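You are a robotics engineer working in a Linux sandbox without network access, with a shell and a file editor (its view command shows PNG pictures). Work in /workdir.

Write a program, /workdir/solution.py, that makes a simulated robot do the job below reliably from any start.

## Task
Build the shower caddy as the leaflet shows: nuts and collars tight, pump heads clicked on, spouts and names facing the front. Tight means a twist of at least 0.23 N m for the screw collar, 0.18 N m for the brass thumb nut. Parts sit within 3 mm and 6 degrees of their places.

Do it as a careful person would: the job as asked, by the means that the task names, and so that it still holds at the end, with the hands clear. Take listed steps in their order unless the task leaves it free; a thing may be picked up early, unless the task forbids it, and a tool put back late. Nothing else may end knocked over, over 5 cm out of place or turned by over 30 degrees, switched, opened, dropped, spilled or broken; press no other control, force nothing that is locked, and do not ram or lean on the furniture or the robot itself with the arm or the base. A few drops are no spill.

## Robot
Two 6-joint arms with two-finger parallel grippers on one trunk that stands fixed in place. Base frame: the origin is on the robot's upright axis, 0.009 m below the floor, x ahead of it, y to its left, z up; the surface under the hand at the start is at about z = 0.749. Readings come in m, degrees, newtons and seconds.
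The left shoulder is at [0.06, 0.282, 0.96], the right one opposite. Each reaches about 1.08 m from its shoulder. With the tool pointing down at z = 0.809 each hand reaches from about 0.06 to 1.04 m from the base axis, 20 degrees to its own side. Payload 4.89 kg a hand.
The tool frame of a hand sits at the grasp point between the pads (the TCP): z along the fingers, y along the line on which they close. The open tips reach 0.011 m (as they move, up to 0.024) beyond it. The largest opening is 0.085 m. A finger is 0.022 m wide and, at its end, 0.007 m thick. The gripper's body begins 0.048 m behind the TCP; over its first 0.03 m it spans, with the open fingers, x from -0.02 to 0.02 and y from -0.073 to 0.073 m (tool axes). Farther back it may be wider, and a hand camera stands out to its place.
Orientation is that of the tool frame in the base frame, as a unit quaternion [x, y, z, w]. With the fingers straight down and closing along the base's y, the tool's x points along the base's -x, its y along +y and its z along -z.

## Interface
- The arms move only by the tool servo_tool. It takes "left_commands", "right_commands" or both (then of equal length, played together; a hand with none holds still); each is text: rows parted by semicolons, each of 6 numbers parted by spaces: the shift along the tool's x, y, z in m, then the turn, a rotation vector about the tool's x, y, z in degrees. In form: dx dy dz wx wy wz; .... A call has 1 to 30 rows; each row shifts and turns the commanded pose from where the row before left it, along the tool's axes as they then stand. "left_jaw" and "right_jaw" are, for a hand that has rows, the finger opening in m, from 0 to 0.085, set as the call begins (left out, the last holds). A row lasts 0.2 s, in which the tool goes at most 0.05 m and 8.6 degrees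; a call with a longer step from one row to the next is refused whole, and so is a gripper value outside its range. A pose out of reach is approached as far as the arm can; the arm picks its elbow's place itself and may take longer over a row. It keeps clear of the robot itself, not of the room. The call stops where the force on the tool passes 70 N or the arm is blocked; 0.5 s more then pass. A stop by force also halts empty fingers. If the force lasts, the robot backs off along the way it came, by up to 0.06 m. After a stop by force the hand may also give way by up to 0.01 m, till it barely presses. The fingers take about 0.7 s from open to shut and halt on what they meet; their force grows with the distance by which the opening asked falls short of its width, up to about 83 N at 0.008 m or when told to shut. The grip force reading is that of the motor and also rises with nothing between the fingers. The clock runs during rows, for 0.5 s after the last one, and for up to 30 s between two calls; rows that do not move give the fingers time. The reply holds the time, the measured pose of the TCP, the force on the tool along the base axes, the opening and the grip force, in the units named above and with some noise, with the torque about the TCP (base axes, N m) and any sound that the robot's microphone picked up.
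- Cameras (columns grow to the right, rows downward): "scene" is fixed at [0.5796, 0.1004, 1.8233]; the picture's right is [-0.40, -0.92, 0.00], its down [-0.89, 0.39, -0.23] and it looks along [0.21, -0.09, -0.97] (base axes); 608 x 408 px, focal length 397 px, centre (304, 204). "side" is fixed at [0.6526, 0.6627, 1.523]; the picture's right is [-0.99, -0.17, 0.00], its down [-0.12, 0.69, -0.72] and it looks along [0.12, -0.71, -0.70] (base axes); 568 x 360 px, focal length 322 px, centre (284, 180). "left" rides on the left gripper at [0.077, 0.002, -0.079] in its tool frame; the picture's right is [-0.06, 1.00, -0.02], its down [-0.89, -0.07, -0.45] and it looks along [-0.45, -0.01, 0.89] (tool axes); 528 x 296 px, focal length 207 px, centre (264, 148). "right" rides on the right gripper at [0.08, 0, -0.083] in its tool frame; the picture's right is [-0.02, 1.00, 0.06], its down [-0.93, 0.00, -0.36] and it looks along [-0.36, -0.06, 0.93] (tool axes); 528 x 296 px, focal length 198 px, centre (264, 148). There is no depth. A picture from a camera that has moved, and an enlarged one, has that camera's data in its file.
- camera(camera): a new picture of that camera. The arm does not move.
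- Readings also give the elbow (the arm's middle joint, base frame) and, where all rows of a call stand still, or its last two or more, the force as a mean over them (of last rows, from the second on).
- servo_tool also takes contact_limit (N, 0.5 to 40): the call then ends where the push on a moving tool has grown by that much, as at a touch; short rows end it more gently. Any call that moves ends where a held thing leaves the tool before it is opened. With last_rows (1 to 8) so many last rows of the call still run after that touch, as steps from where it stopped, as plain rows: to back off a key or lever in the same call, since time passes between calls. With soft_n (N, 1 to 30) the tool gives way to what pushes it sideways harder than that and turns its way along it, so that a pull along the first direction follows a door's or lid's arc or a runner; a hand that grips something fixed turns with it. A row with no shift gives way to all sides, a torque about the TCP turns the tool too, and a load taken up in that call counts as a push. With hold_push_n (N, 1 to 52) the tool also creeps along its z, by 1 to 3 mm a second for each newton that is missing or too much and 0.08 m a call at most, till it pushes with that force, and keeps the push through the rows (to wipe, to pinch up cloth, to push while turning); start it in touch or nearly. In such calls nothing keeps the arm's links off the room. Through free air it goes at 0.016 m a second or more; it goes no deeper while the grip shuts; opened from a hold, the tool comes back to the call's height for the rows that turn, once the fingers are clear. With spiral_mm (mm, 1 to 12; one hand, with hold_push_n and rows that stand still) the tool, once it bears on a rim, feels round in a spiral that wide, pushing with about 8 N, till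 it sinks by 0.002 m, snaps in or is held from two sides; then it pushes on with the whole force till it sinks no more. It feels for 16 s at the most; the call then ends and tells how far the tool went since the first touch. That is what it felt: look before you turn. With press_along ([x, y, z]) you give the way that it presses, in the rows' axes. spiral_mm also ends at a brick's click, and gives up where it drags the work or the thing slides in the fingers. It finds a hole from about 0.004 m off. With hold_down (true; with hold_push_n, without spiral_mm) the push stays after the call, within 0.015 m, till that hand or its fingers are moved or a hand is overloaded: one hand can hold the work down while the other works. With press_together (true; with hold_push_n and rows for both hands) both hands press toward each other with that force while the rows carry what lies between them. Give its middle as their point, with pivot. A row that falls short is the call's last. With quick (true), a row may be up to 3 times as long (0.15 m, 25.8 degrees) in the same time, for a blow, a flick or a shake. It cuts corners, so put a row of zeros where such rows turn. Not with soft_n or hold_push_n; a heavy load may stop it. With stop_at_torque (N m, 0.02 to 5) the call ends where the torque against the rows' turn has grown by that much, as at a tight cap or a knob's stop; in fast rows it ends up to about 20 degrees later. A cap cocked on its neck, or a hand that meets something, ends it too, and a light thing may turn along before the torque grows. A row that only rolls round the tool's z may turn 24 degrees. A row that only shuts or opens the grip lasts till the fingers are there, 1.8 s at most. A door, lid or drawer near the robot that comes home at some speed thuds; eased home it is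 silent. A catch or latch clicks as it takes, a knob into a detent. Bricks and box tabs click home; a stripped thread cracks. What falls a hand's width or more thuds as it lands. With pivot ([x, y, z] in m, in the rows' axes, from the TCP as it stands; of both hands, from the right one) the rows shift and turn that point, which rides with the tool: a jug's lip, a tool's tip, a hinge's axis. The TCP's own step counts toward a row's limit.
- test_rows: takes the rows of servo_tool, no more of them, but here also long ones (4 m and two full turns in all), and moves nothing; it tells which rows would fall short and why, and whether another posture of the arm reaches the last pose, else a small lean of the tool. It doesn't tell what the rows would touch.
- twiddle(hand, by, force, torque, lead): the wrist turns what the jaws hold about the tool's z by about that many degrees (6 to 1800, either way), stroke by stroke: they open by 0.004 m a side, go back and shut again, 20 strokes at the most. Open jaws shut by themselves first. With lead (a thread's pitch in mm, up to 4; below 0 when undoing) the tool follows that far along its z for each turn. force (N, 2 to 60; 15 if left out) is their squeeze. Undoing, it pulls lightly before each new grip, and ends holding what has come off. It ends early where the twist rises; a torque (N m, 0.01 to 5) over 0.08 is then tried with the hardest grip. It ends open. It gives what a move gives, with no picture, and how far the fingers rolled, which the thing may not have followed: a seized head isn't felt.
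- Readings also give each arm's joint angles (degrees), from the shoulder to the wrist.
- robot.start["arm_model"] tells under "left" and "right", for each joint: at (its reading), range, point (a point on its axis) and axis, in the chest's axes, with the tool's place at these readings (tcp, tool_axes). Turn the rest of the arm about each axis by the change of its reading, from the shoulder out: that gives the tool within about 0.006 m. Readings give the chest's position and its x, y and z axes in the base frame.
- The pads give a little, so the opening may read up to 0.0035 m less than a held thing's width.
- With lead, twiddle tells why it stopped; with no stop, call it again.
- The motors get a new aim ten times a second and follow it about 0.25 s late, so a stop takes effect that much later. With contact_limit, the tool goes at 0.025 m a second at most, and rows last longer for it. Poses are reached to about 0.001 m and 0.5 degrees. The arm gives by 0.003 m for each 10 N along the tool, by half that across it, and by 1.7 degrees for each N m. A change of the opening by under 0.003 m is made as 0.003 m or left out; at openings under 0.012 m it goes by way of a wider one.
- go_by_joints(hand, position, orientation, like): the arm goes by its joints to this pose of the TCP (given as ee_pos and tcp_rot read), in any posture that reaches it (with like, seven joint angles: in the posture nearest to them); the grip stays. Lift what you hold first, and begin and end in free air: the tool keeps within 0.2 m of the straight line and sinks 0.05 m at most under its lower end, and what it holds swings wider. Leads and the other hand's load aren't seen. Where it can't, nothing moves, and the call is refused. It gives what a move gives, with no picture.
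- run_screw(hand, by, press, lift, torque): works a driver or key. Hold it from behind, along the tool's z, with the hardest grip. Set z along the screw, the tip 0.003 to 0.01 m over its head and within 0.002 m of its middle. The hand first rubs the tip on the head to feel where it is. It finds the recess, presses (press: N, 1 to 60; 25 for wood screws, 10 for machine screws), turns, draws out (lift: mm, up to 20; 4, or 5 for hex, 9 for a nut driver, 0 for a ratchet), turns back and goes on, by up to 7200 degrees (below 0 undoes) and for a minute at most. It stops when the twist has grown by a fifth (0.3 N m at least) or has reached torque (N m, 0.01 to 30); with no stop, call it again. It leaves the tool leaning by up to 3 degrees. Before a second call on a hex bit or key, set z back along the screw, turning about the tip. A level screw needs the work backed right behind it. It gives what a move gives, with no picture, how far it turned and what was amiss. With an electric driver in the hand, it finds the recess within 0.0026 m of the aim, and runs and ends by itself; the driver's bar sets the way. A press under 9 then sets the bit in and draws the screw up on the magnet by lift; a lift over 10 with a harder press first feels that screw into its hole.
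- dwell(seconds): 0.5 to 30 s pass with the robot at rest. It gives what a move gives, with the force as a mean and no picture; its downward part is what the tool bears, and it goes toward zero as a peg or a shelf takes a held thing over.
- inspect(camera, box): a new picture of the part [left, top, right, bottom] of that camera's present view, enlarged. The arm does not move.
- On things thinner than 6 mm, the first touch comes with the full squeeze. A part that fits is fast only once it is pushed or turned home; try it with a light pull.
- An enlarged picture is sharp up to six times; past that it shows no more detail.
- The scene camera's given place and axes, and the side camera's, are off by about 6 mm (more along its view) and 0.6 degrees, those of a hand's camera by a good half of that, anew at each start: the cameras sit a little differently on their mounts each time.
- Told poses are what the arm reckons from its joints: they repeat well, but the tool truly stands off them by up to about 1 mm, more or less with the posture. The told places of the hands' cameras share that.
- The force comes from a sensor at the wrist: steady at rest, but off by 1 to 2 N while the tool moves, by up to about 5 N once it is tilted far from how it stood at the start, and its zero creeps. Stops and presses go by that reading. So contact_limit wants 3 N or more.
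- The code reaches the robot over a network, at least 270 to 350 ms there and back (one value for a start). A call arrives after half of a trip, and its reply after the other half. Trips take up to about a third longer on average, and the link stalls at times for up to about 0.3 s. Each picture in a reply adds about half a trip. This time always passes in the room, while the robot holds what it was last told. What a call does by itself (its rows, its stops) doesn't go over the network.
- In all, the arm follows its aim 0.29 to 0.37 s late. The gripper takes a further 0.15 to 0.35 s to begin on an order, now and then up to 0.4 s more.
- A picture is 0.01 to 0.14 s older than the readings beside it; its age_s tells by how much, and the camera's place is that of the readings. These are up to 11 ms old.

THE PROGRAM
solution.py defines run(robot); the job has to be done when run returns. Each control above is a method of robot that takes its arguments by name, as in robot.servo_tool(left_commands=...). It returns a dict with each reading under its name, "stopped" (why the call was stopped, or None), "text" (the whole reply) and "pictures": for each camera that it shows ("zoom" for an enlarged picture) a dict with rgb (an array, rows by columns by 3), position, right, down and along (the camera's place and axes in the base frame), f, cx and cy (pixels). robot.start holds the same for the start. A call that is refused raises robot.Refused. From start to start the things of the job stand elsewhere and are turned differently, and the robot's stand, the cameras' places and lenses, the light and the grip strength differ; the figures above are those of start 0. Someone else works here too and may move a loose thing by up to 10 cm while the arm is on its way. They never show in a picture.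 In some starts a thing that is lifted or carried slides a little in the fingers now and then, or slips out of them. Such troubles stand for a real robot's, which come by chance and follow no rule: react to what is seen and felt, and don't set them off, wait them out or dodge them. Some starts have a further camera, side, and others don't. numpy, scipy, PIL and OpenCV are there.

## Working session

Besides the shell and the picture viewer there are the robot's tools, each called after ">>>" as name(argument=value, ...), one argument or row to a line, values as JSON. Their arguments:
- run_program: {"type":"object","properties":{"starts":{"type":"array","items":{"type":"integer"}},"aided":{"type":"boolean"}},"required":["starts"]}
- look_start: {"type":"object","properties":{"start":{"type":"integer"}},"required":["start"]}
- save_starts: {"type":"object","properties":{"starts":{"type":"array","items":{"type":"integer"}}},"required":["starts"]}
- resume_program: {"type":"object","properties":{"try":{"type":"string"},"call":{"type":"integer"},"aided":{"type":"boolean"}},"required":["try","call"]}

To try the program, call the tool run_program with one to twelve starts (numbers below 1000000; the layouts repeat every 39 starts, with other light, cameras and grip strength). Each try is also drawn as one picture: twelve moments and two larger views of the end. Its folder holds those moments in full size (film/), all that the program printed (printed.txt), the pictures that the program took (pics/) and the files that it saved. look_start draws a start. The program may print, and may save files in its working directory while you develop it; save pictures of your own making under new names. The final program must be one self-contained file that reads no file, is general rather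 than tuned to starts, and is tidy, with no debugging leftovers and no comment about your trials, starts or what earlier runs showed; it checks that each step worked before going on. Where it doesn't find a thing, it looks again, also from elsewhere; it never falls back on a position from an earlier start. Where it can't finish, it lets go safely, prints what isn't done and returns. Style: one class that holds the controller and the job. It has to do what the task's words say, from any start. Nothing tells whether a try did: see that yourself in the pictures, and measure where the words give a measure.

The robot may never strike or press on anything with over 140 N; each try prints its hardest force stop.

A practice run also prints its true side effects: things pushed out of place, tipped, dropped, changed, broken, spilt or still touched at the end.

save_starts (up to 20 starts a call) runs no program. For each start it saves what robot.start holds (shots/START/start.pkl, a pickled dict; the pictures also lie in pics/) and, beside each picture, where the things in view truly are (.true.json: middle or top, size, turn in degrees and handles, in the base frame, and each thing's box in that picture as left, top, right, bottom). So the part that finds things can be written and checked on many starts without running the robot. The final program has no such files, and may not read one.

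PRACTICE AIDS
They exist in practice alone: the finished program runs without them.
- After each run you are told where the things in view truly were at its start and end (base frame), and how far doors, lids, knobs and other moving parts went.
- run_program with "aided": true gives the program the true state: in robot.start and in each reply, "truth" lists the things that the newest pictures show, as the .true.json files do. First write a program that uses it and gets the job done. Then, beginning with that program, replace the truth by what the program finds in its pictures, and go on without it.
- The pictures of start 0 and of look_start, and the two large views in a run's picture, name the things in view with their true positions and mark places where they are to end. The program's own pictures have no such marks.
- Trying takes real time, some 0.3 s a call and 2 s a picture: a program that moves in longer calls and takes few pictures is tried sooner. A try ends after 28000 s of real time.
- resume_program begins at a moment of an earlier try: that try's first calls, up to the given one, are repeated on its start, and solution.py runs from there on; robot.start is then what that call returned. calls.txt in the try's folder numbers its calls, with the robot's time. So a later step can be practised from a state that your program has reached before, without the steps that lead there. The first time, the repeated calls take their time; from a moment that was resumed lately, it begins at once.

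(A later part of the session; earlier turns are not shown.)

```bash
cd /workdir && ls && ls src dev runs
```

```text
dev
pics
runs
shots
solution.py
src
start0
view
dev:
e1.py
e2.py
e3.py
e3lib.py
e4.py
e5.py
e6.py
e7.py
e8.py
e9.py
g1.py
g2.py
g3.py
g4.py
ld.py
lib0.py
mont.py
ortho.py
t1.py
t2.py
t3.py
t4.py
t5.py
t6.py
truth.py
vis.py

runs:
003_start0
004_start0
005_start0
006_start0
007_start0
008_start0
009_start0
010_start0
011_start0
012_start1
012_start2
012_start3
012_start4
012_start5
012_start6

src:
a_geometry.py
b_parts.py
c_vision.py
d_plan.py
e_look.py
```

```bash
cd /workdir && cat src/a_geometry.py src/b_parts.py
```

```text
"""Builds the shower caddy: tray, bottles, lock plate, nuts, pumps, collars, heads, name plates.

Every part has a small solid model. Parts are found by colour and outline and measured by fitting
the model's edges to the hand cameras' pictures. Grips and paths are planned over a height map.
Lengths are in mm and angles in degrees; a pose is a 4x4 matrix in the robot's base frame.
"""
import itertools
from types import SimpleNamespace as Record

import cv2
import numpy as np
from scipy import ndimage
from scipy.spatial.transform import Rotation

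X, Y, Z = np.eye(3)
HANDS = {"left": 1, "right": -1}


# ---------------------------------------------------------------- poses

def frame(shift=(0, 0, 0), turn=(0, 0, 0)):
    """The pose, or stack of poses, with this origin and rotation vector."""
    shift, turn = np.broadcast_arrays(np.asarray(shift, float), np.asarray(turn, float))
    pose = np.zeros(shift.shape[:-1] + (4, 4))
    axes = Rotation.from_rotvec(np.radians(turn).reshape(-1, 3)).as_matrix()
    pose[..., :3, :3] = axes.reshape(shift.shape[:-1] + (3, 3))
    pose[..., :3, 3] = shift
    pose[..., 3, 3] = 1
    return pose


def about(axis, angle):
    return frame(turn=np.multiply.outer(angle, axis))


def moved(pose, shift=(0, 0, 0), turn=(0, 0, 0), pivot=None):
    """The pose turned about the pivot (its own origin by default) and shifted, in base axes."""
    pivot = pose[..., :3, 3] if pivot is None else np.asarray(pivot)
    return frame(pivot + shift, turn) @ frame(-pivot) @ pose


def apply(pose, points):
    """Points given in the pose's frame, in the outer frame."""
    if np.ndim(points) == 1:
        return pose[..., :3, :3] @ points + pose[..., :3, 3]
    return points @ np.swapaxes(pose[..., :3, :3], -1, -2) + pose[..., None, :3, 3]


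def turn_between(a, b):
    """The rotation vector, in base axes, that turns pose a like pose b."""
    return np.degrees(Rotation.from_matrix(b[..., :3, :3] @ np.swapaxes(a[..., :3, :3], -1, -2)).as_rotvec())


def heading(pose):
    return np.degrees(np.arctan2(pose[..., 1, 0] - pose[..., 0, 1], pose[..., 0, 0] + pose[..., 1, 1]))


def lean(tool):
    return np.degrees(np.arccos(np.clip(-tool[..., 2, 2], -1, 1)))


def wrap(angle):
    return (angle + 180) % 360 - 180


def length(vectors):
    return np.linalg.norm(vectors, axis=-1)


def unit(vectors):
    return vectors / np.maximum(length(vectors), 1e-9)[..., None]


inverse = np.linalg.inv


# ---------------------------------------------------------------- solid models

def turned(profile, x=0, y=0, a=0, b=0, sign=1):
    """Slices of a body that stands out by each (height, radius) from a 2a by 2b rectangle."""
    return [(x, y, a, b, z0, z1, r0, r1, sign) for (z0, r0), (z1, r1) in zip(profile, profile[1:]) if z1 > z0]


def block(a, b, z0, z1, x=0, y=0, r=0, sign=1):
    return turned([(z0, r), (z1, r)], x, y, a - r, b - r, sign)


def hollow(a, b, z0, z1, x=0, y=0, r=0):
    """A pocket that is open at the top; from height 0 it goes right through."""
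    return block(a, b, z0, z1, x, y, r, -1)


def bore(r, z0, z1, x=0):
    return hollow(r, r, z0, z1, x, 0, r)


def distance(shape, points):
    """The signed distance of points from a shape."""
    x, y, a, b, z0, z1, r0, r1, sign = shape.astype(np.float32).T
    px, py, pz = np.moveaxis(points.astype(np.float32)[..., None], -2, 0)
    dx, dy = abs(px - x) - a, abs(py - y) - b
    flat = np.sqrt(np.maximum(dx, 0) ** 2 + np.maximum(dy, 0) ** 2) + np.minimum(np.maximum(dx, dy), 0)
    side = flat - r0 - (r1 - r0) * np.clip((pz - z0) / (z1 - z0), 0, 1)
    low, high = z0 - 99 * ((sign < 0) & (z0 <= 0)), z1 + 999 * (sign < 0)
    gap = np.maximum(side, np.maximum(low.astype(np.float32) - pz, pz - high.astype(np.float32)))
    return np.maximum(gap[..., sign > 0].min(-1), -gap[..., sign < 0].min(-1, initial=999))


def ring(x, y, a, b, z, r, corner=9):
    """The closed outline of a slice at one height."""
    angles = np.radians(np.add.outer([0, 90, 180, 270], np.linspace(0, 90, corner if r else 1))).ravel()
    signs = np.repeat([(1, 1), (-1, 1), (-1, -1), (1, -1)], len(angles) // 4, axis=0)
    points = np.c_[signs * (a, b) + (x, y) + r * np.c_[np.cos(angles), np.sin(angles)], np.full(len(angles), z)]
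    return np.vstack([points, points[:1]])


def trace(line, step):
    """Evenly spaced points of a polyline, each followed by the line's direction there."""
    run = np.r_[0, np.cumsum(length(np.diff(line, axis=0)))]
    count = int(round(run[-1] / step))
    at = (np.arange(count) + 0.5) * run[-1] / max(count, 1)
    piece = np.searchsorted(run, at) - 1
    along = unit(line[piece + 1] - line[piece])
    return np.c_[line[piece] + along * (at - run[piece])[:, None], along]


def hulls(shape):
    """The corner points of each convex piece of a shape."""
    return [np.vstack([ring(x, y, a, b, z0, r0, 5), ring(x, y, a, b, z1, r1, 5)])
            for x, y, a, b, z0, z1, r0, r1, sign in shape if sign > 0]


def skin(shape, step):
    """Points over the sides of a shape."""
    rings = [ring(x, y, a, b, z0 + t * (z1 - z0), r0 + t * (r1 - r0), 3)
             for x, y, a, b, z0, z1, r0, r1, sign in shape if sign > 0
             for t in np.linspace(0, 1, 1 + int(np.ceil((z1 - z0) / step / 1.5)))]
    points = np.vstack(rings + [trace(line, step)[:, :3] for line in rings])
    return points[np.unique(np.round(points / (step / 3)), axis=0, return_index=True)[1]]


def edges(shape, eye, step):
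    """Points and directions along the creases of a shape and its contours as seen from the eye."""
    rims = {(x, y, a, b, z, r) for x, y, a, b, z0, z1, r0, r1, _ in shape for z, r in ((z0, r0), (z1, r1))}
    lines = [ring(*rim, corner=17) for rim in sorted(rims)]
    for x, y, a, b, z0, z1, r0, r1, sign in shape:
        for cx, cy in sorted({(x + i * a, y + j * b) for i in (1, -1) for j in (1, -1)}):
            toward = np.arctan2(eye[1] - cy, eye[0] - cx)
            graze = (r0 + (r1 - r0) * (eye[2] - z0) / (z1 - z0)) / max(np.hypot(eye[0] - cx, eye[1] - cy), 1e-6)
            if r0 == r1 == 0:
                lines.append(np.array([(cx, cy, z0), (cx, cy, z1)]))
            elif sign > 0 and abs(graze) < 1:
                for angle in (toward + np.arccos(graze), toward - np.arccos(graze)):
                    c, s = np.cos(angle), np.sin(angle)
                    if c * (cx - x) >= 0 and s * (cy - y) >= 0:
                        lines.append(np.array([(cx + r0 * c, cy + r0 * s, z0), (cx + r1 * c, cy + r1 * s, z1)]))
    found = np.vstack([trace(line, step) for line in lines])
    return found[abs(distance(shape, found[:, :3])) < 0.1]


def hidden(shape, points, eye):
    """Which of the points the shape hides from the eye."""
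    rays = unit(eye - points)
    x, y, a, b, z0, z1, r0, r1, _ = shape.T
    r = np.maximum(r0, r1)
    box = np.array([np.min([x - a - r, y - b - r, z0], axis=1), np.max([x + a + r, y + b + r, z1], axis=1)])
    crossing = (box[:, None] - points) / np.where(abs(rays) < 1e-9, 1e-9, rays)
    gone = np.maximum(crossing.min(0).max(1), 0.6)
    end = np.minimum(crossing.max(0).min(1), length(eye - points) - 30)
    blocked = np.zeros(len(points), bool)
    for _ in range(40):
        live = np.flatnonzero(~blocked & (gone < end))
        if not len(live):
            break
        gap = distance(shape, points[live] + gone[live, None] * rays[live])
        blocked[live] = gap < -0.12
        gone[live] += np.maximum(gap, 0) + 0.4 + 0.02 * gone[live]
    return blocked


def tip(opening):
    """How far the fingertips reach beyond the TCP at this opening."""
    return np.sqrt(57 ** 2 - (opening / 2 - 5.5) ** 2) - 32.4


def finger_shape(opening):
    end, inner = tip(opening), opening / 2
    steps = [(11, 0, 7.5, 0, 37.5), (9, 7.5, 13, 6.5, 38), (14, 0, 20, 38, 43), (19, 0, 33, 43, 48 + end)]
    return np.array([piece for side in (1, -1) for a, y0, y1, near, far in steps
                     for piece in block(a, (y1 - y0) / 2, end - far, end - near, y=side * (inner + (y0 + y1) / 2))])


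HAND_SHAPE = np.array(block(20, 71, -100, -48) + block(38, 38, -300, -72, r=38)
                      + block(14, 20, -120, -83, x=-43) + block(14, 14, -112, -81, x=82) + block(18, 7, -125, -100, x=55))


# ---------------------------------------------------------------- the kit, at its nominal size

COLUMNS = (-70, 0, 70)
POSTS = (-126, 126)
ROW, TRAY_ROW, NAME_ROW = 28, -25.1, -58.1

SHAPES = {
    "base": block(142, 66, 0, 6)
    + block(103.35, 21.3, 6, 12, y=TRAY_ROW) + hollow(101.2, 19.15, 6, 12, y=TRAY_ROW)
    + sum((block(27.35, 27.35, 6, 18, x, ROW) + hollow(24.95, 24.95, 6, 18, x, ROW)
           + block(29.2, 5.2, 6, 14, x, NAME_ROW) + hollow(26.9, 2.95, 6, 14, x, NAME_ROW) for x in COLUMNS), [])
    + sum((turned([(6, 7), (106, 7), (106, 3), (130, 3)], x, ROW) for x in POSTS), []),
    "tray": block(100, 18, 0, 18, r=6) + hollow(98, 16, 2, 18, r=4),
    "bottle": turned([(0, 6), (92, 6), (98, 2)], a=18, b=18) + turned([(98, 12), (122, 12), (123, 11)])
    + bore(8.5, 60, 123),
    "plate": block(138, 21, 0, 6) + sum((bore(13.35, 0, 6, x) for x in COLUMNS), [])
    + sum((bore(3.42, 0, 6, x) for x in POSTS), []),
    "nut": turned([(0, 7), (5, 7), (5, 11.4), (6, 12.4), (14, 12.4), (15, 11.4)]) + bore(3.2, 0, 15),
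    "pump": turned([(0, 2.5), (65, 2.5), (77, 7.5), (101.5, 7.5), (101.5, 10), (103.5, 10), (103.5, 11.6),
                    (105.5, 11.6), (105.5, 6.5), (121, 6.5), (123, 5), (123, 3.5), (139, 3.5), (140, 2.5)]),
    "collar": turned([(0, 14.5), (1, 15.5), (14, 15.5), (15, 14.5)]) + bore(7.1, 0, 15),
    "head": turned([(0, 10.5), (9, 10.5), (17, 12), (19.5, 11)]) + block(4, 18, 10, 18, y=-26),
    "name": block(26, 2, 0, 28),
    "rack": block(90, 18, 101, 111) + block(5, 18, 8, 101, x=85) + block(5, 18, 8, 101, x=-85)
    + block(90, 28, 0, 8),
}


def grip(point, closing, width, room, cost=0, lifts=True):
    """A pinch at a point, along each closing direction, that may reach `room` below the point."""
    return Record(point=np.array(point, float), closing=np.atleast_1d(closing), width=width, room=room,
                  cost=cost, lifts=lifts)


def kind(colour, sides, grips=(), squeeze=6, entry=0, stands=(0,), lies=()):
    """sides: in how many turns it looks the same; entry: how far above its seat it meets its guide;
    stands: heights at which it may stand at first; lies: turns into which it may fall."""
    return Record(colour=colour, sides=sides, grips=grips, squeeze=squeeze, entry=entry, stands=stands, lies=lies)


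ROUND = 36
ANY = range(0, 180, 10)
KINDS = {
    "base": kind("light", 1, [grip((0, -1.45, 9.5), 90, 9, 2.7, 12)]
                 + [grip((x, ROW, 13), 0, 20.1, 5.5, lifts=False) for x in (-35, 35)], squeeze=20),
    "plate": kind("light", 2, [grip((x, 0, 3.5), 90, 42, 2.8, abs(x) / 6) for x in (0, -35, 35, -70, 70)],
                  squeeze=8, entry=24, stands=(12, 0)),
    "tray": kind("light", 2, [grip((x, 0, 13), 90, 36, 5.5, abs(x) / 6) for x in (0, -40, 40)],
                 squeeze=4.5, entry=6, lies=(90 * X, 180 * X)),
    "rack": kind("wood", 2),
    "bottle": kind(None, 4, [grip((0, 0, 113), ANY, 24, 9), grip((0, 0, 118), ANY, 24, 9, 10)],
                   squeeze=8.5, entry=12, lies=(90 * X,)),
    "pump": kind("light", ROUND, [grip((0, 0, 114), ANY, 13, 7), grip((0, 0, 132), ANY, 7, 7, 25)],
                 squeeze=7, entry=104, stands=(10,), lies=(85 * X,)),
    "name": kind(None, 1, [grip((0, 0, 22), 0, 52, 6), grip((0, 0, 25), 0, 52, 4, 5), grip((0, 0, 22), 90, 4, 7, 25)],
                 squeeze=5, entry=8, stands=(6, 0), lies=(90 * X,)),
    "head": kind("dark", 1, [grip((0, 0, 12), range(-30, 31, 10), 24, 8)], entry=4, lies=(180 * Y,)),
    "collar": kind("dark", ROUND, [grip((0, 0, 8), ANY, 31, 6.5)], entry=38, lies=(90 * X,)),
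    "nut": kind("brass", ROUND, [grip((0, 0, 10), ANY, 24.8, 8.3)], entry=12, lies=(180 * X, 90 * X)),
}
```

```bash
cd /workdir && cat src/c_vision.py src/d_plan.py
```

```text
# ---------------------------------------------------------------- pictures

def camera_pose(picture):
    axes = np.array([picture["right"], picture["down"], picture["along"]]).T
    return frame(1000 * np.asarray(picture["position"]), np.degrees(Rotation.from_matrix(axes).as_rotvec()))


def new_view(camera, picture):
    """A picture with its camera data, its log colours and the direction of its edges at every pixel."""
    light = cv2.GaussianBlur((picture["rgb"].astype(np.float32) / 255) ** 2.2, (0, 0), 0.7)
    gx, gy = (cv2.Sobel(perceived(light), -1, i, 1 - i, scale=1 / 8) for i in (1, 0))
    xx, xy, yy = (cv2.GaussianBlur(g.sum(2), (0, 0), 0.8) for g in (gx * gx, gx * gy, gy * gy))
    noise = float(np.percentile((xx + yy)[::3, ::3], 30)) + 0.05
    r, g, b = np.moveaxis(np.log(255 * light ** (1 / 2.2) + 4), -1, 0)
    told = camera_pose(picture)
    return Record(camera=camera, light=light, tone=np.dstack([r - b, g - (r + b) / 2, (r + g + b) / 3]),
                  grain=np.dstack([xx - yy, 2 * xy]) / (xx + yy + 4 * noise)[..., None], noise=noise ** 0.5,
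                  told=told, pose=told, f=picture["f"], centre=np.array([picture["cx"], picture["cy"]]) - 0.5,
                  size=np.array(light.shape[1::-1]), tool=None, blockers=[], masks={})


def perceived(light):
    return 255 * (np.maximum(light, 0) + 0.001) ** 0.25


def shade(view, colour):
    """The pixels of a colour. Tones are redness, greenness and brightness relative to the table."""
    if colour not in view.masks:
        red, green, bright = np.moveaxis(view.tone, -1, 0)
        warm = red - 0.36
        grey = (abs(warm) < 0.21) & (abs(green) < 0.09)
        view.masks = {name: mask.astype(np.uint8) for name, mask in {
            "table": (abs(red - 0.02) < 0.13) & (abs(green) < 0.06) & (abs(bright + 0.1) < 0.6),
            "light": grey & (bright > -0.15),
            "dark": (grey & (bright < -0.15)) | ((warm < 0) & (abs(green) < 0.09) & (bright < -0.7)),
            "green": (green > 0.12) & (green > 0.55 * warm),
            "pink": (green < -0.09) & (green < -0.33 * warm) & (warm > 0),
            "orange": (warm > 0.35) & (green > -0.33 * warm) & (green < 0.3 * (warm - 0.5)),
            "brass": (warm > 0.25) & (green > 0.2 * warm) & (green < 0.6 * warm),
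            "wood": (abs(warm - 0.55) < 0.35) & (green > 0.3 * (warm - 0.5)) & (green < 0.35 * warm),
        }.items()}
    return view.masks[colour]


def project(view, points, pose=None):
    pose = view.pose if pose is None else pose
    local = (points - pose[:3, 3]) @ pose[:3, :3]
    return view.centre + view.f * local[..., :2] / np.maximum(local[..., 2:], 5)


def sight(view, pixel, through, normal=Z):
    """Where a pixel's ray meets the plane through a point."""
    ray = view.pose[:3, :3] @ np.r_[(pixel - view.centre) / view.f, 1]
    return view.pose[:3, 3] + ray * ((through - view.pose[:3, 3]) @ normal) / (ray @ normal)


def pixel_size(view, point):
    return max((point - view.pose[:3, 3]) @ view.pose[:3, 2], 60) / view.f


def within(view, pixels, margin=2):
    return np.all((pixels >= margin) & (pixels <= view.size - 1 - margin), axis=-1)


def sample(image, pixels, mode=cv2.INTER_LINEAR):
    grid = np.asarray(pixels, np.float32).reshape(len(pixels), -1, 2)
    values = cv2.remap(image, grid, None, mode, borderMode=cv2.BORDER_REPLICATE)
    return values.reshape(pixels.shape[:-1] + image.shape[2:])


def fill(canvas, outlines, value):
    """Paints the convex hull of each set of pixels."""
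    for pixels in outlines:
        corners = np.round(16 * np.clip(pixels, -9000, 9000)).astype(np.int32)
        cv2.fillConvexPoly(canvas, cv2.convexHull(corners), value, shift=4)
    return canvas


def seen_edges(view, shape, pose, others=(), spacing=4):
    """The edges of a shape, in its own frame, that neither it nor the other (shape, pose) pairs hide."""
    eye = view.pose[:3, 3]
    middle = apply(pose, Z * shape[:, 5].max() / 2)
    found = edges(shape, apply(inverse(pose), eye), max(spacing * pixel_size(view, middle), 0.4))
    found = found[within(view, project(view, apply(pose, found[:, :3])))]
    for body, place in [(shape, pose), *others]:
        back = inverse(place)
        found = found[~hidden(body, apply(back @ pose, found[:, :3]), apply(back, eye))]
    return found


def edge_pixels(view, found, pose, camera=None):
    """Where edge points fall in a view, and their normals there."""
    pixels = project(view, apply(pose, found[:, :3]), camera)
    along = unit(project(view, apply(pose, found[:, :3] + 0.1 * found[:, 3:]), camera) - pixels)
    return pixels, along[:, ::-1] * (-1, 1)


def doubled(normals):
    return np.c_[normals[:, 0] ** 2 - normals[:, 1] ** 2, 2 * normals[:, 0] * normals[:, 1]]


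def support(view, found, pose):
    """From 0 to 1: how well the picture shows these edges."""
    if len(found) < 12:
        return 0.0
    pixels, normals = edge_pixels(view, found, pose)
    return float(np.mean((sample(view.grain, pixels) * doubled(normals)).sum(1)))


def nearest_edges(view, pixels, normals, spread):
    """How far along its normal the picture's edge lies from each pixel, and how clear that edge is."""
    offsets = np.arange(-2.5 * spread - 1, 2.5 * spread + 1.01, 0.25)
    lines = pixels[:, None] + offsets[:, None] * normals[:, None]
    beside = (normals[:, ::-1] * (-1.5, 1.5))[:, None]
    profile = sum(sample(view.light, lines + k * beside, cv2.INTER_CUBIC) for k in (-1, 0, 1)) / 3
    slope, contrast = (length(ndimage.gaussian_filter1d(p, 2, axis=1, order=1))
                       for p in (profile, 4 * perceived(profile) / view.noise))
    peaks = (slope == ndimage.maximum_filter1d(slope, 15, axis=1)) & (contrast > 1.5)
    score = (peaks * contrast ** 0.7 * np.exp(-0.5 * (offsets / spread) ** 2))[:, 1:-1]
    best, rows = score.argmax(1) + 1, np.arange(len(pixels))
    before, peak, after = (slope[rows, best + k] for k in (-1, 0, 1))
    between = np.clip(0.5 * (before - after) / np.minimum(before - 2 * peak + after, -1e-12), -1, 1)
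    return offsets[best] + 0.25 * between, score.any(1) * np.minimum(contrast[rows, best] / 6, 1)


def adjust(sightings, place, sigmas, spreads):
    """Fits parameters with these prior sigmas to the (view, edges) sightings.

    place(x) gives, for each sighting, the pose of its edges and the pose of its camera.
    """
    sigmas = np.asarray(sigmas, float)
    x = np.zeros(len(sigmas))

    def pixels_at(values):
        return np.vstack([project(view, apply(pose, found[:, :3]), camera)
                          for (view, found), (pose, camera) in zip(sightings, place(values * sigmas))])

    start = pixels_at(x)
    motion = np.stack([100 * (pixels_at(step) - start) for step in 0.01 * np.eye(len(x))], axis=-1)
    for spread in spreads:
        misses, normals, weights = [], [], []
        for (view, found), (pose, camera) in zip(sightings, place(x * sigmas)):
            pixels, across = edge_pixels(view, found, pose, camera)
            miss, clear = nearest_edges(view, pixels, across, spread)
            misses.append(miss)
            normals.append(across)
            weights.append(clear * min(1, 40 / len(clear)))
        misses, weights = np.concatenate(misses), np.concatenate(weights)
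        slopes = (motion * np.vstack(normals)[..., None]).sum(1)
        step = np.zeros(len(x))
        for _ in range(6):
            trust = weights / (1 + ((misses - slopes @ step) / (0.5 * spread)) ** 2) / spread ** 2
            step = np.linalg.solve((slopes.T * trust) @ slopes + np.eye(len(x)), slopes.T @ (trust * misses) - x)
        x += step
    return x * sigmas


def silhouette(view, thing, pose):
    return [project(view, apply(pose, hull)) for hull in thing.hulls]


def sweep(view, thing, poses, reach, normal=Z, others=()):
    """Slides the thing, in each of the poses, over the picture. Returns the best score and pose."""
    size = pixel_size(view, apply(poses[0], thing.middle))
    cell = max(1.0, np.clip(reach / 8, thing.radius / 120, thing.radius / 20) / size)
    colour = shade(view, thing.colour).astype(np.float32) - shade(view, "table")
    evidence = cv2.resize(np.dstack([view.grain * max(1, 0.6 * cell), colour]).astype(np.float32), None,
                          fx=1 / cell, fy=1 / cell, interpolation=cv2.INTER_AREA)
    span = int(reach / size / cell) + 1
    evidence = np.pad(cv2.GaussianBlur(evidence, (0, 0), 0.7), ((span, span + 2), (span, span + 2), (0, 0)))
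    best = (-1.0, poses[0])
    for pose in poses:
        found = seen_edges(view, thing.shape, pose, others, 2 * cell)
        if len(found) < 12:
            continue
        pixels, normals = edge_pixels(view, found, pose)
        cells = ((pixels + 0.5) / cell).astype(int)
        low, high = cells.min(0), cells.max(0) + 1
        lines = np.zeros((*(high - low)[::-1], 2), np.float32)
        np.add.at(lines, tuple((cells - low).T[::-1]), doubled(normals) / len(cells))
        area = fill(np.zeros(lines.shape[:2], np.float32),
                    [(outline + 0.5) / cell - 0.5 - low for outline in silhouette(view, thing, pose)], 1)
        template = np.dstack([lines, 0.5 * area / max(area.sum(), 1)]).astype(np.float32)
        window = evidence[low[1]:high[1] + 2 * span, low[0]:high[0] + 2 * span]
        _, score, _, where = cv2.minMaxLoc(cv2.matchTemplate(window, template, cv2.TM_CCORR))
        if score > best[0]:
            anchor = apply(pose, found[:, :3].mean(0))
            there = sight(view, project(view, anchor) + (np.array(where) - span) * cell, anchor, normal)
            best = (score, moved(pose, there - anchor))
    return best


def refine(views, thing, pose, sigmas, axes=np.eye(3), pivot=None, others=()):
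    """Fits the thing's edges to the views, free by sigmas along and about the axes. Returns support and pose."""
    pivot = apply(pose, thing.middle) if pivot is None else pivot
    for spreads in ((4, 3, 2, 2), (1.5, 1, 1, 0.7)):
        sightings = [(view, seen_edges(view, thing.shape, pose, [*view.blockers, *others])) for view in views]
        sightings = [(view, found) for view, found in sightings if len(found) >= 12]
        if not sightings:
            return 0.0, pose

        def place(x, start=pose, count=len(sightings)):
            return [(moved(start, axes @ x[:3], axes @ x[3:], pivot), None)] * count

        pose = place(adjust(sightings, place, sigmas, spreads))[0][0]
    return np.average([support(view, found, pose) for view, found in sightings],
                      weights=[len(found) for _, found in sightings]), pose


def coverage(view, thing, pose, colour):
    """The share of the thing's outline in the picture that has this colour."""
    area = fill(np.zeros(view.size[::-1], np.uint8), silhouette(view, thing, pose), 1)
    for shape, place in view.blockers:
        fill(area, [project(view, apply(place, hull)) for hull in hulls(shape)], 0)
    return (area & shade(view, colour)).sum() / max(area.sum(), 1)


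def pad_edges(opening):
    """The clearest edges of the two finger pads, in the tool's frame."""
    lines = [((11, 1.6, -35), (11, 1.6, -5)), ((11, 6.65, -35), (11, 6.65, -5)), ((11, 2, -37.5), (11, 6.5, -37.5)),
             ((-11, 0, -30), (-11, 0, -5)), ((-7, 0, 0), (7, 0, 0))]
    return np.vstack([trace((np.array(line) + (0, opening / 2, tip(opening))) * (1, side, 1), 1)
                      for line in lines for side in (1, -1)])
MAP_SIZE=(10,10)
```

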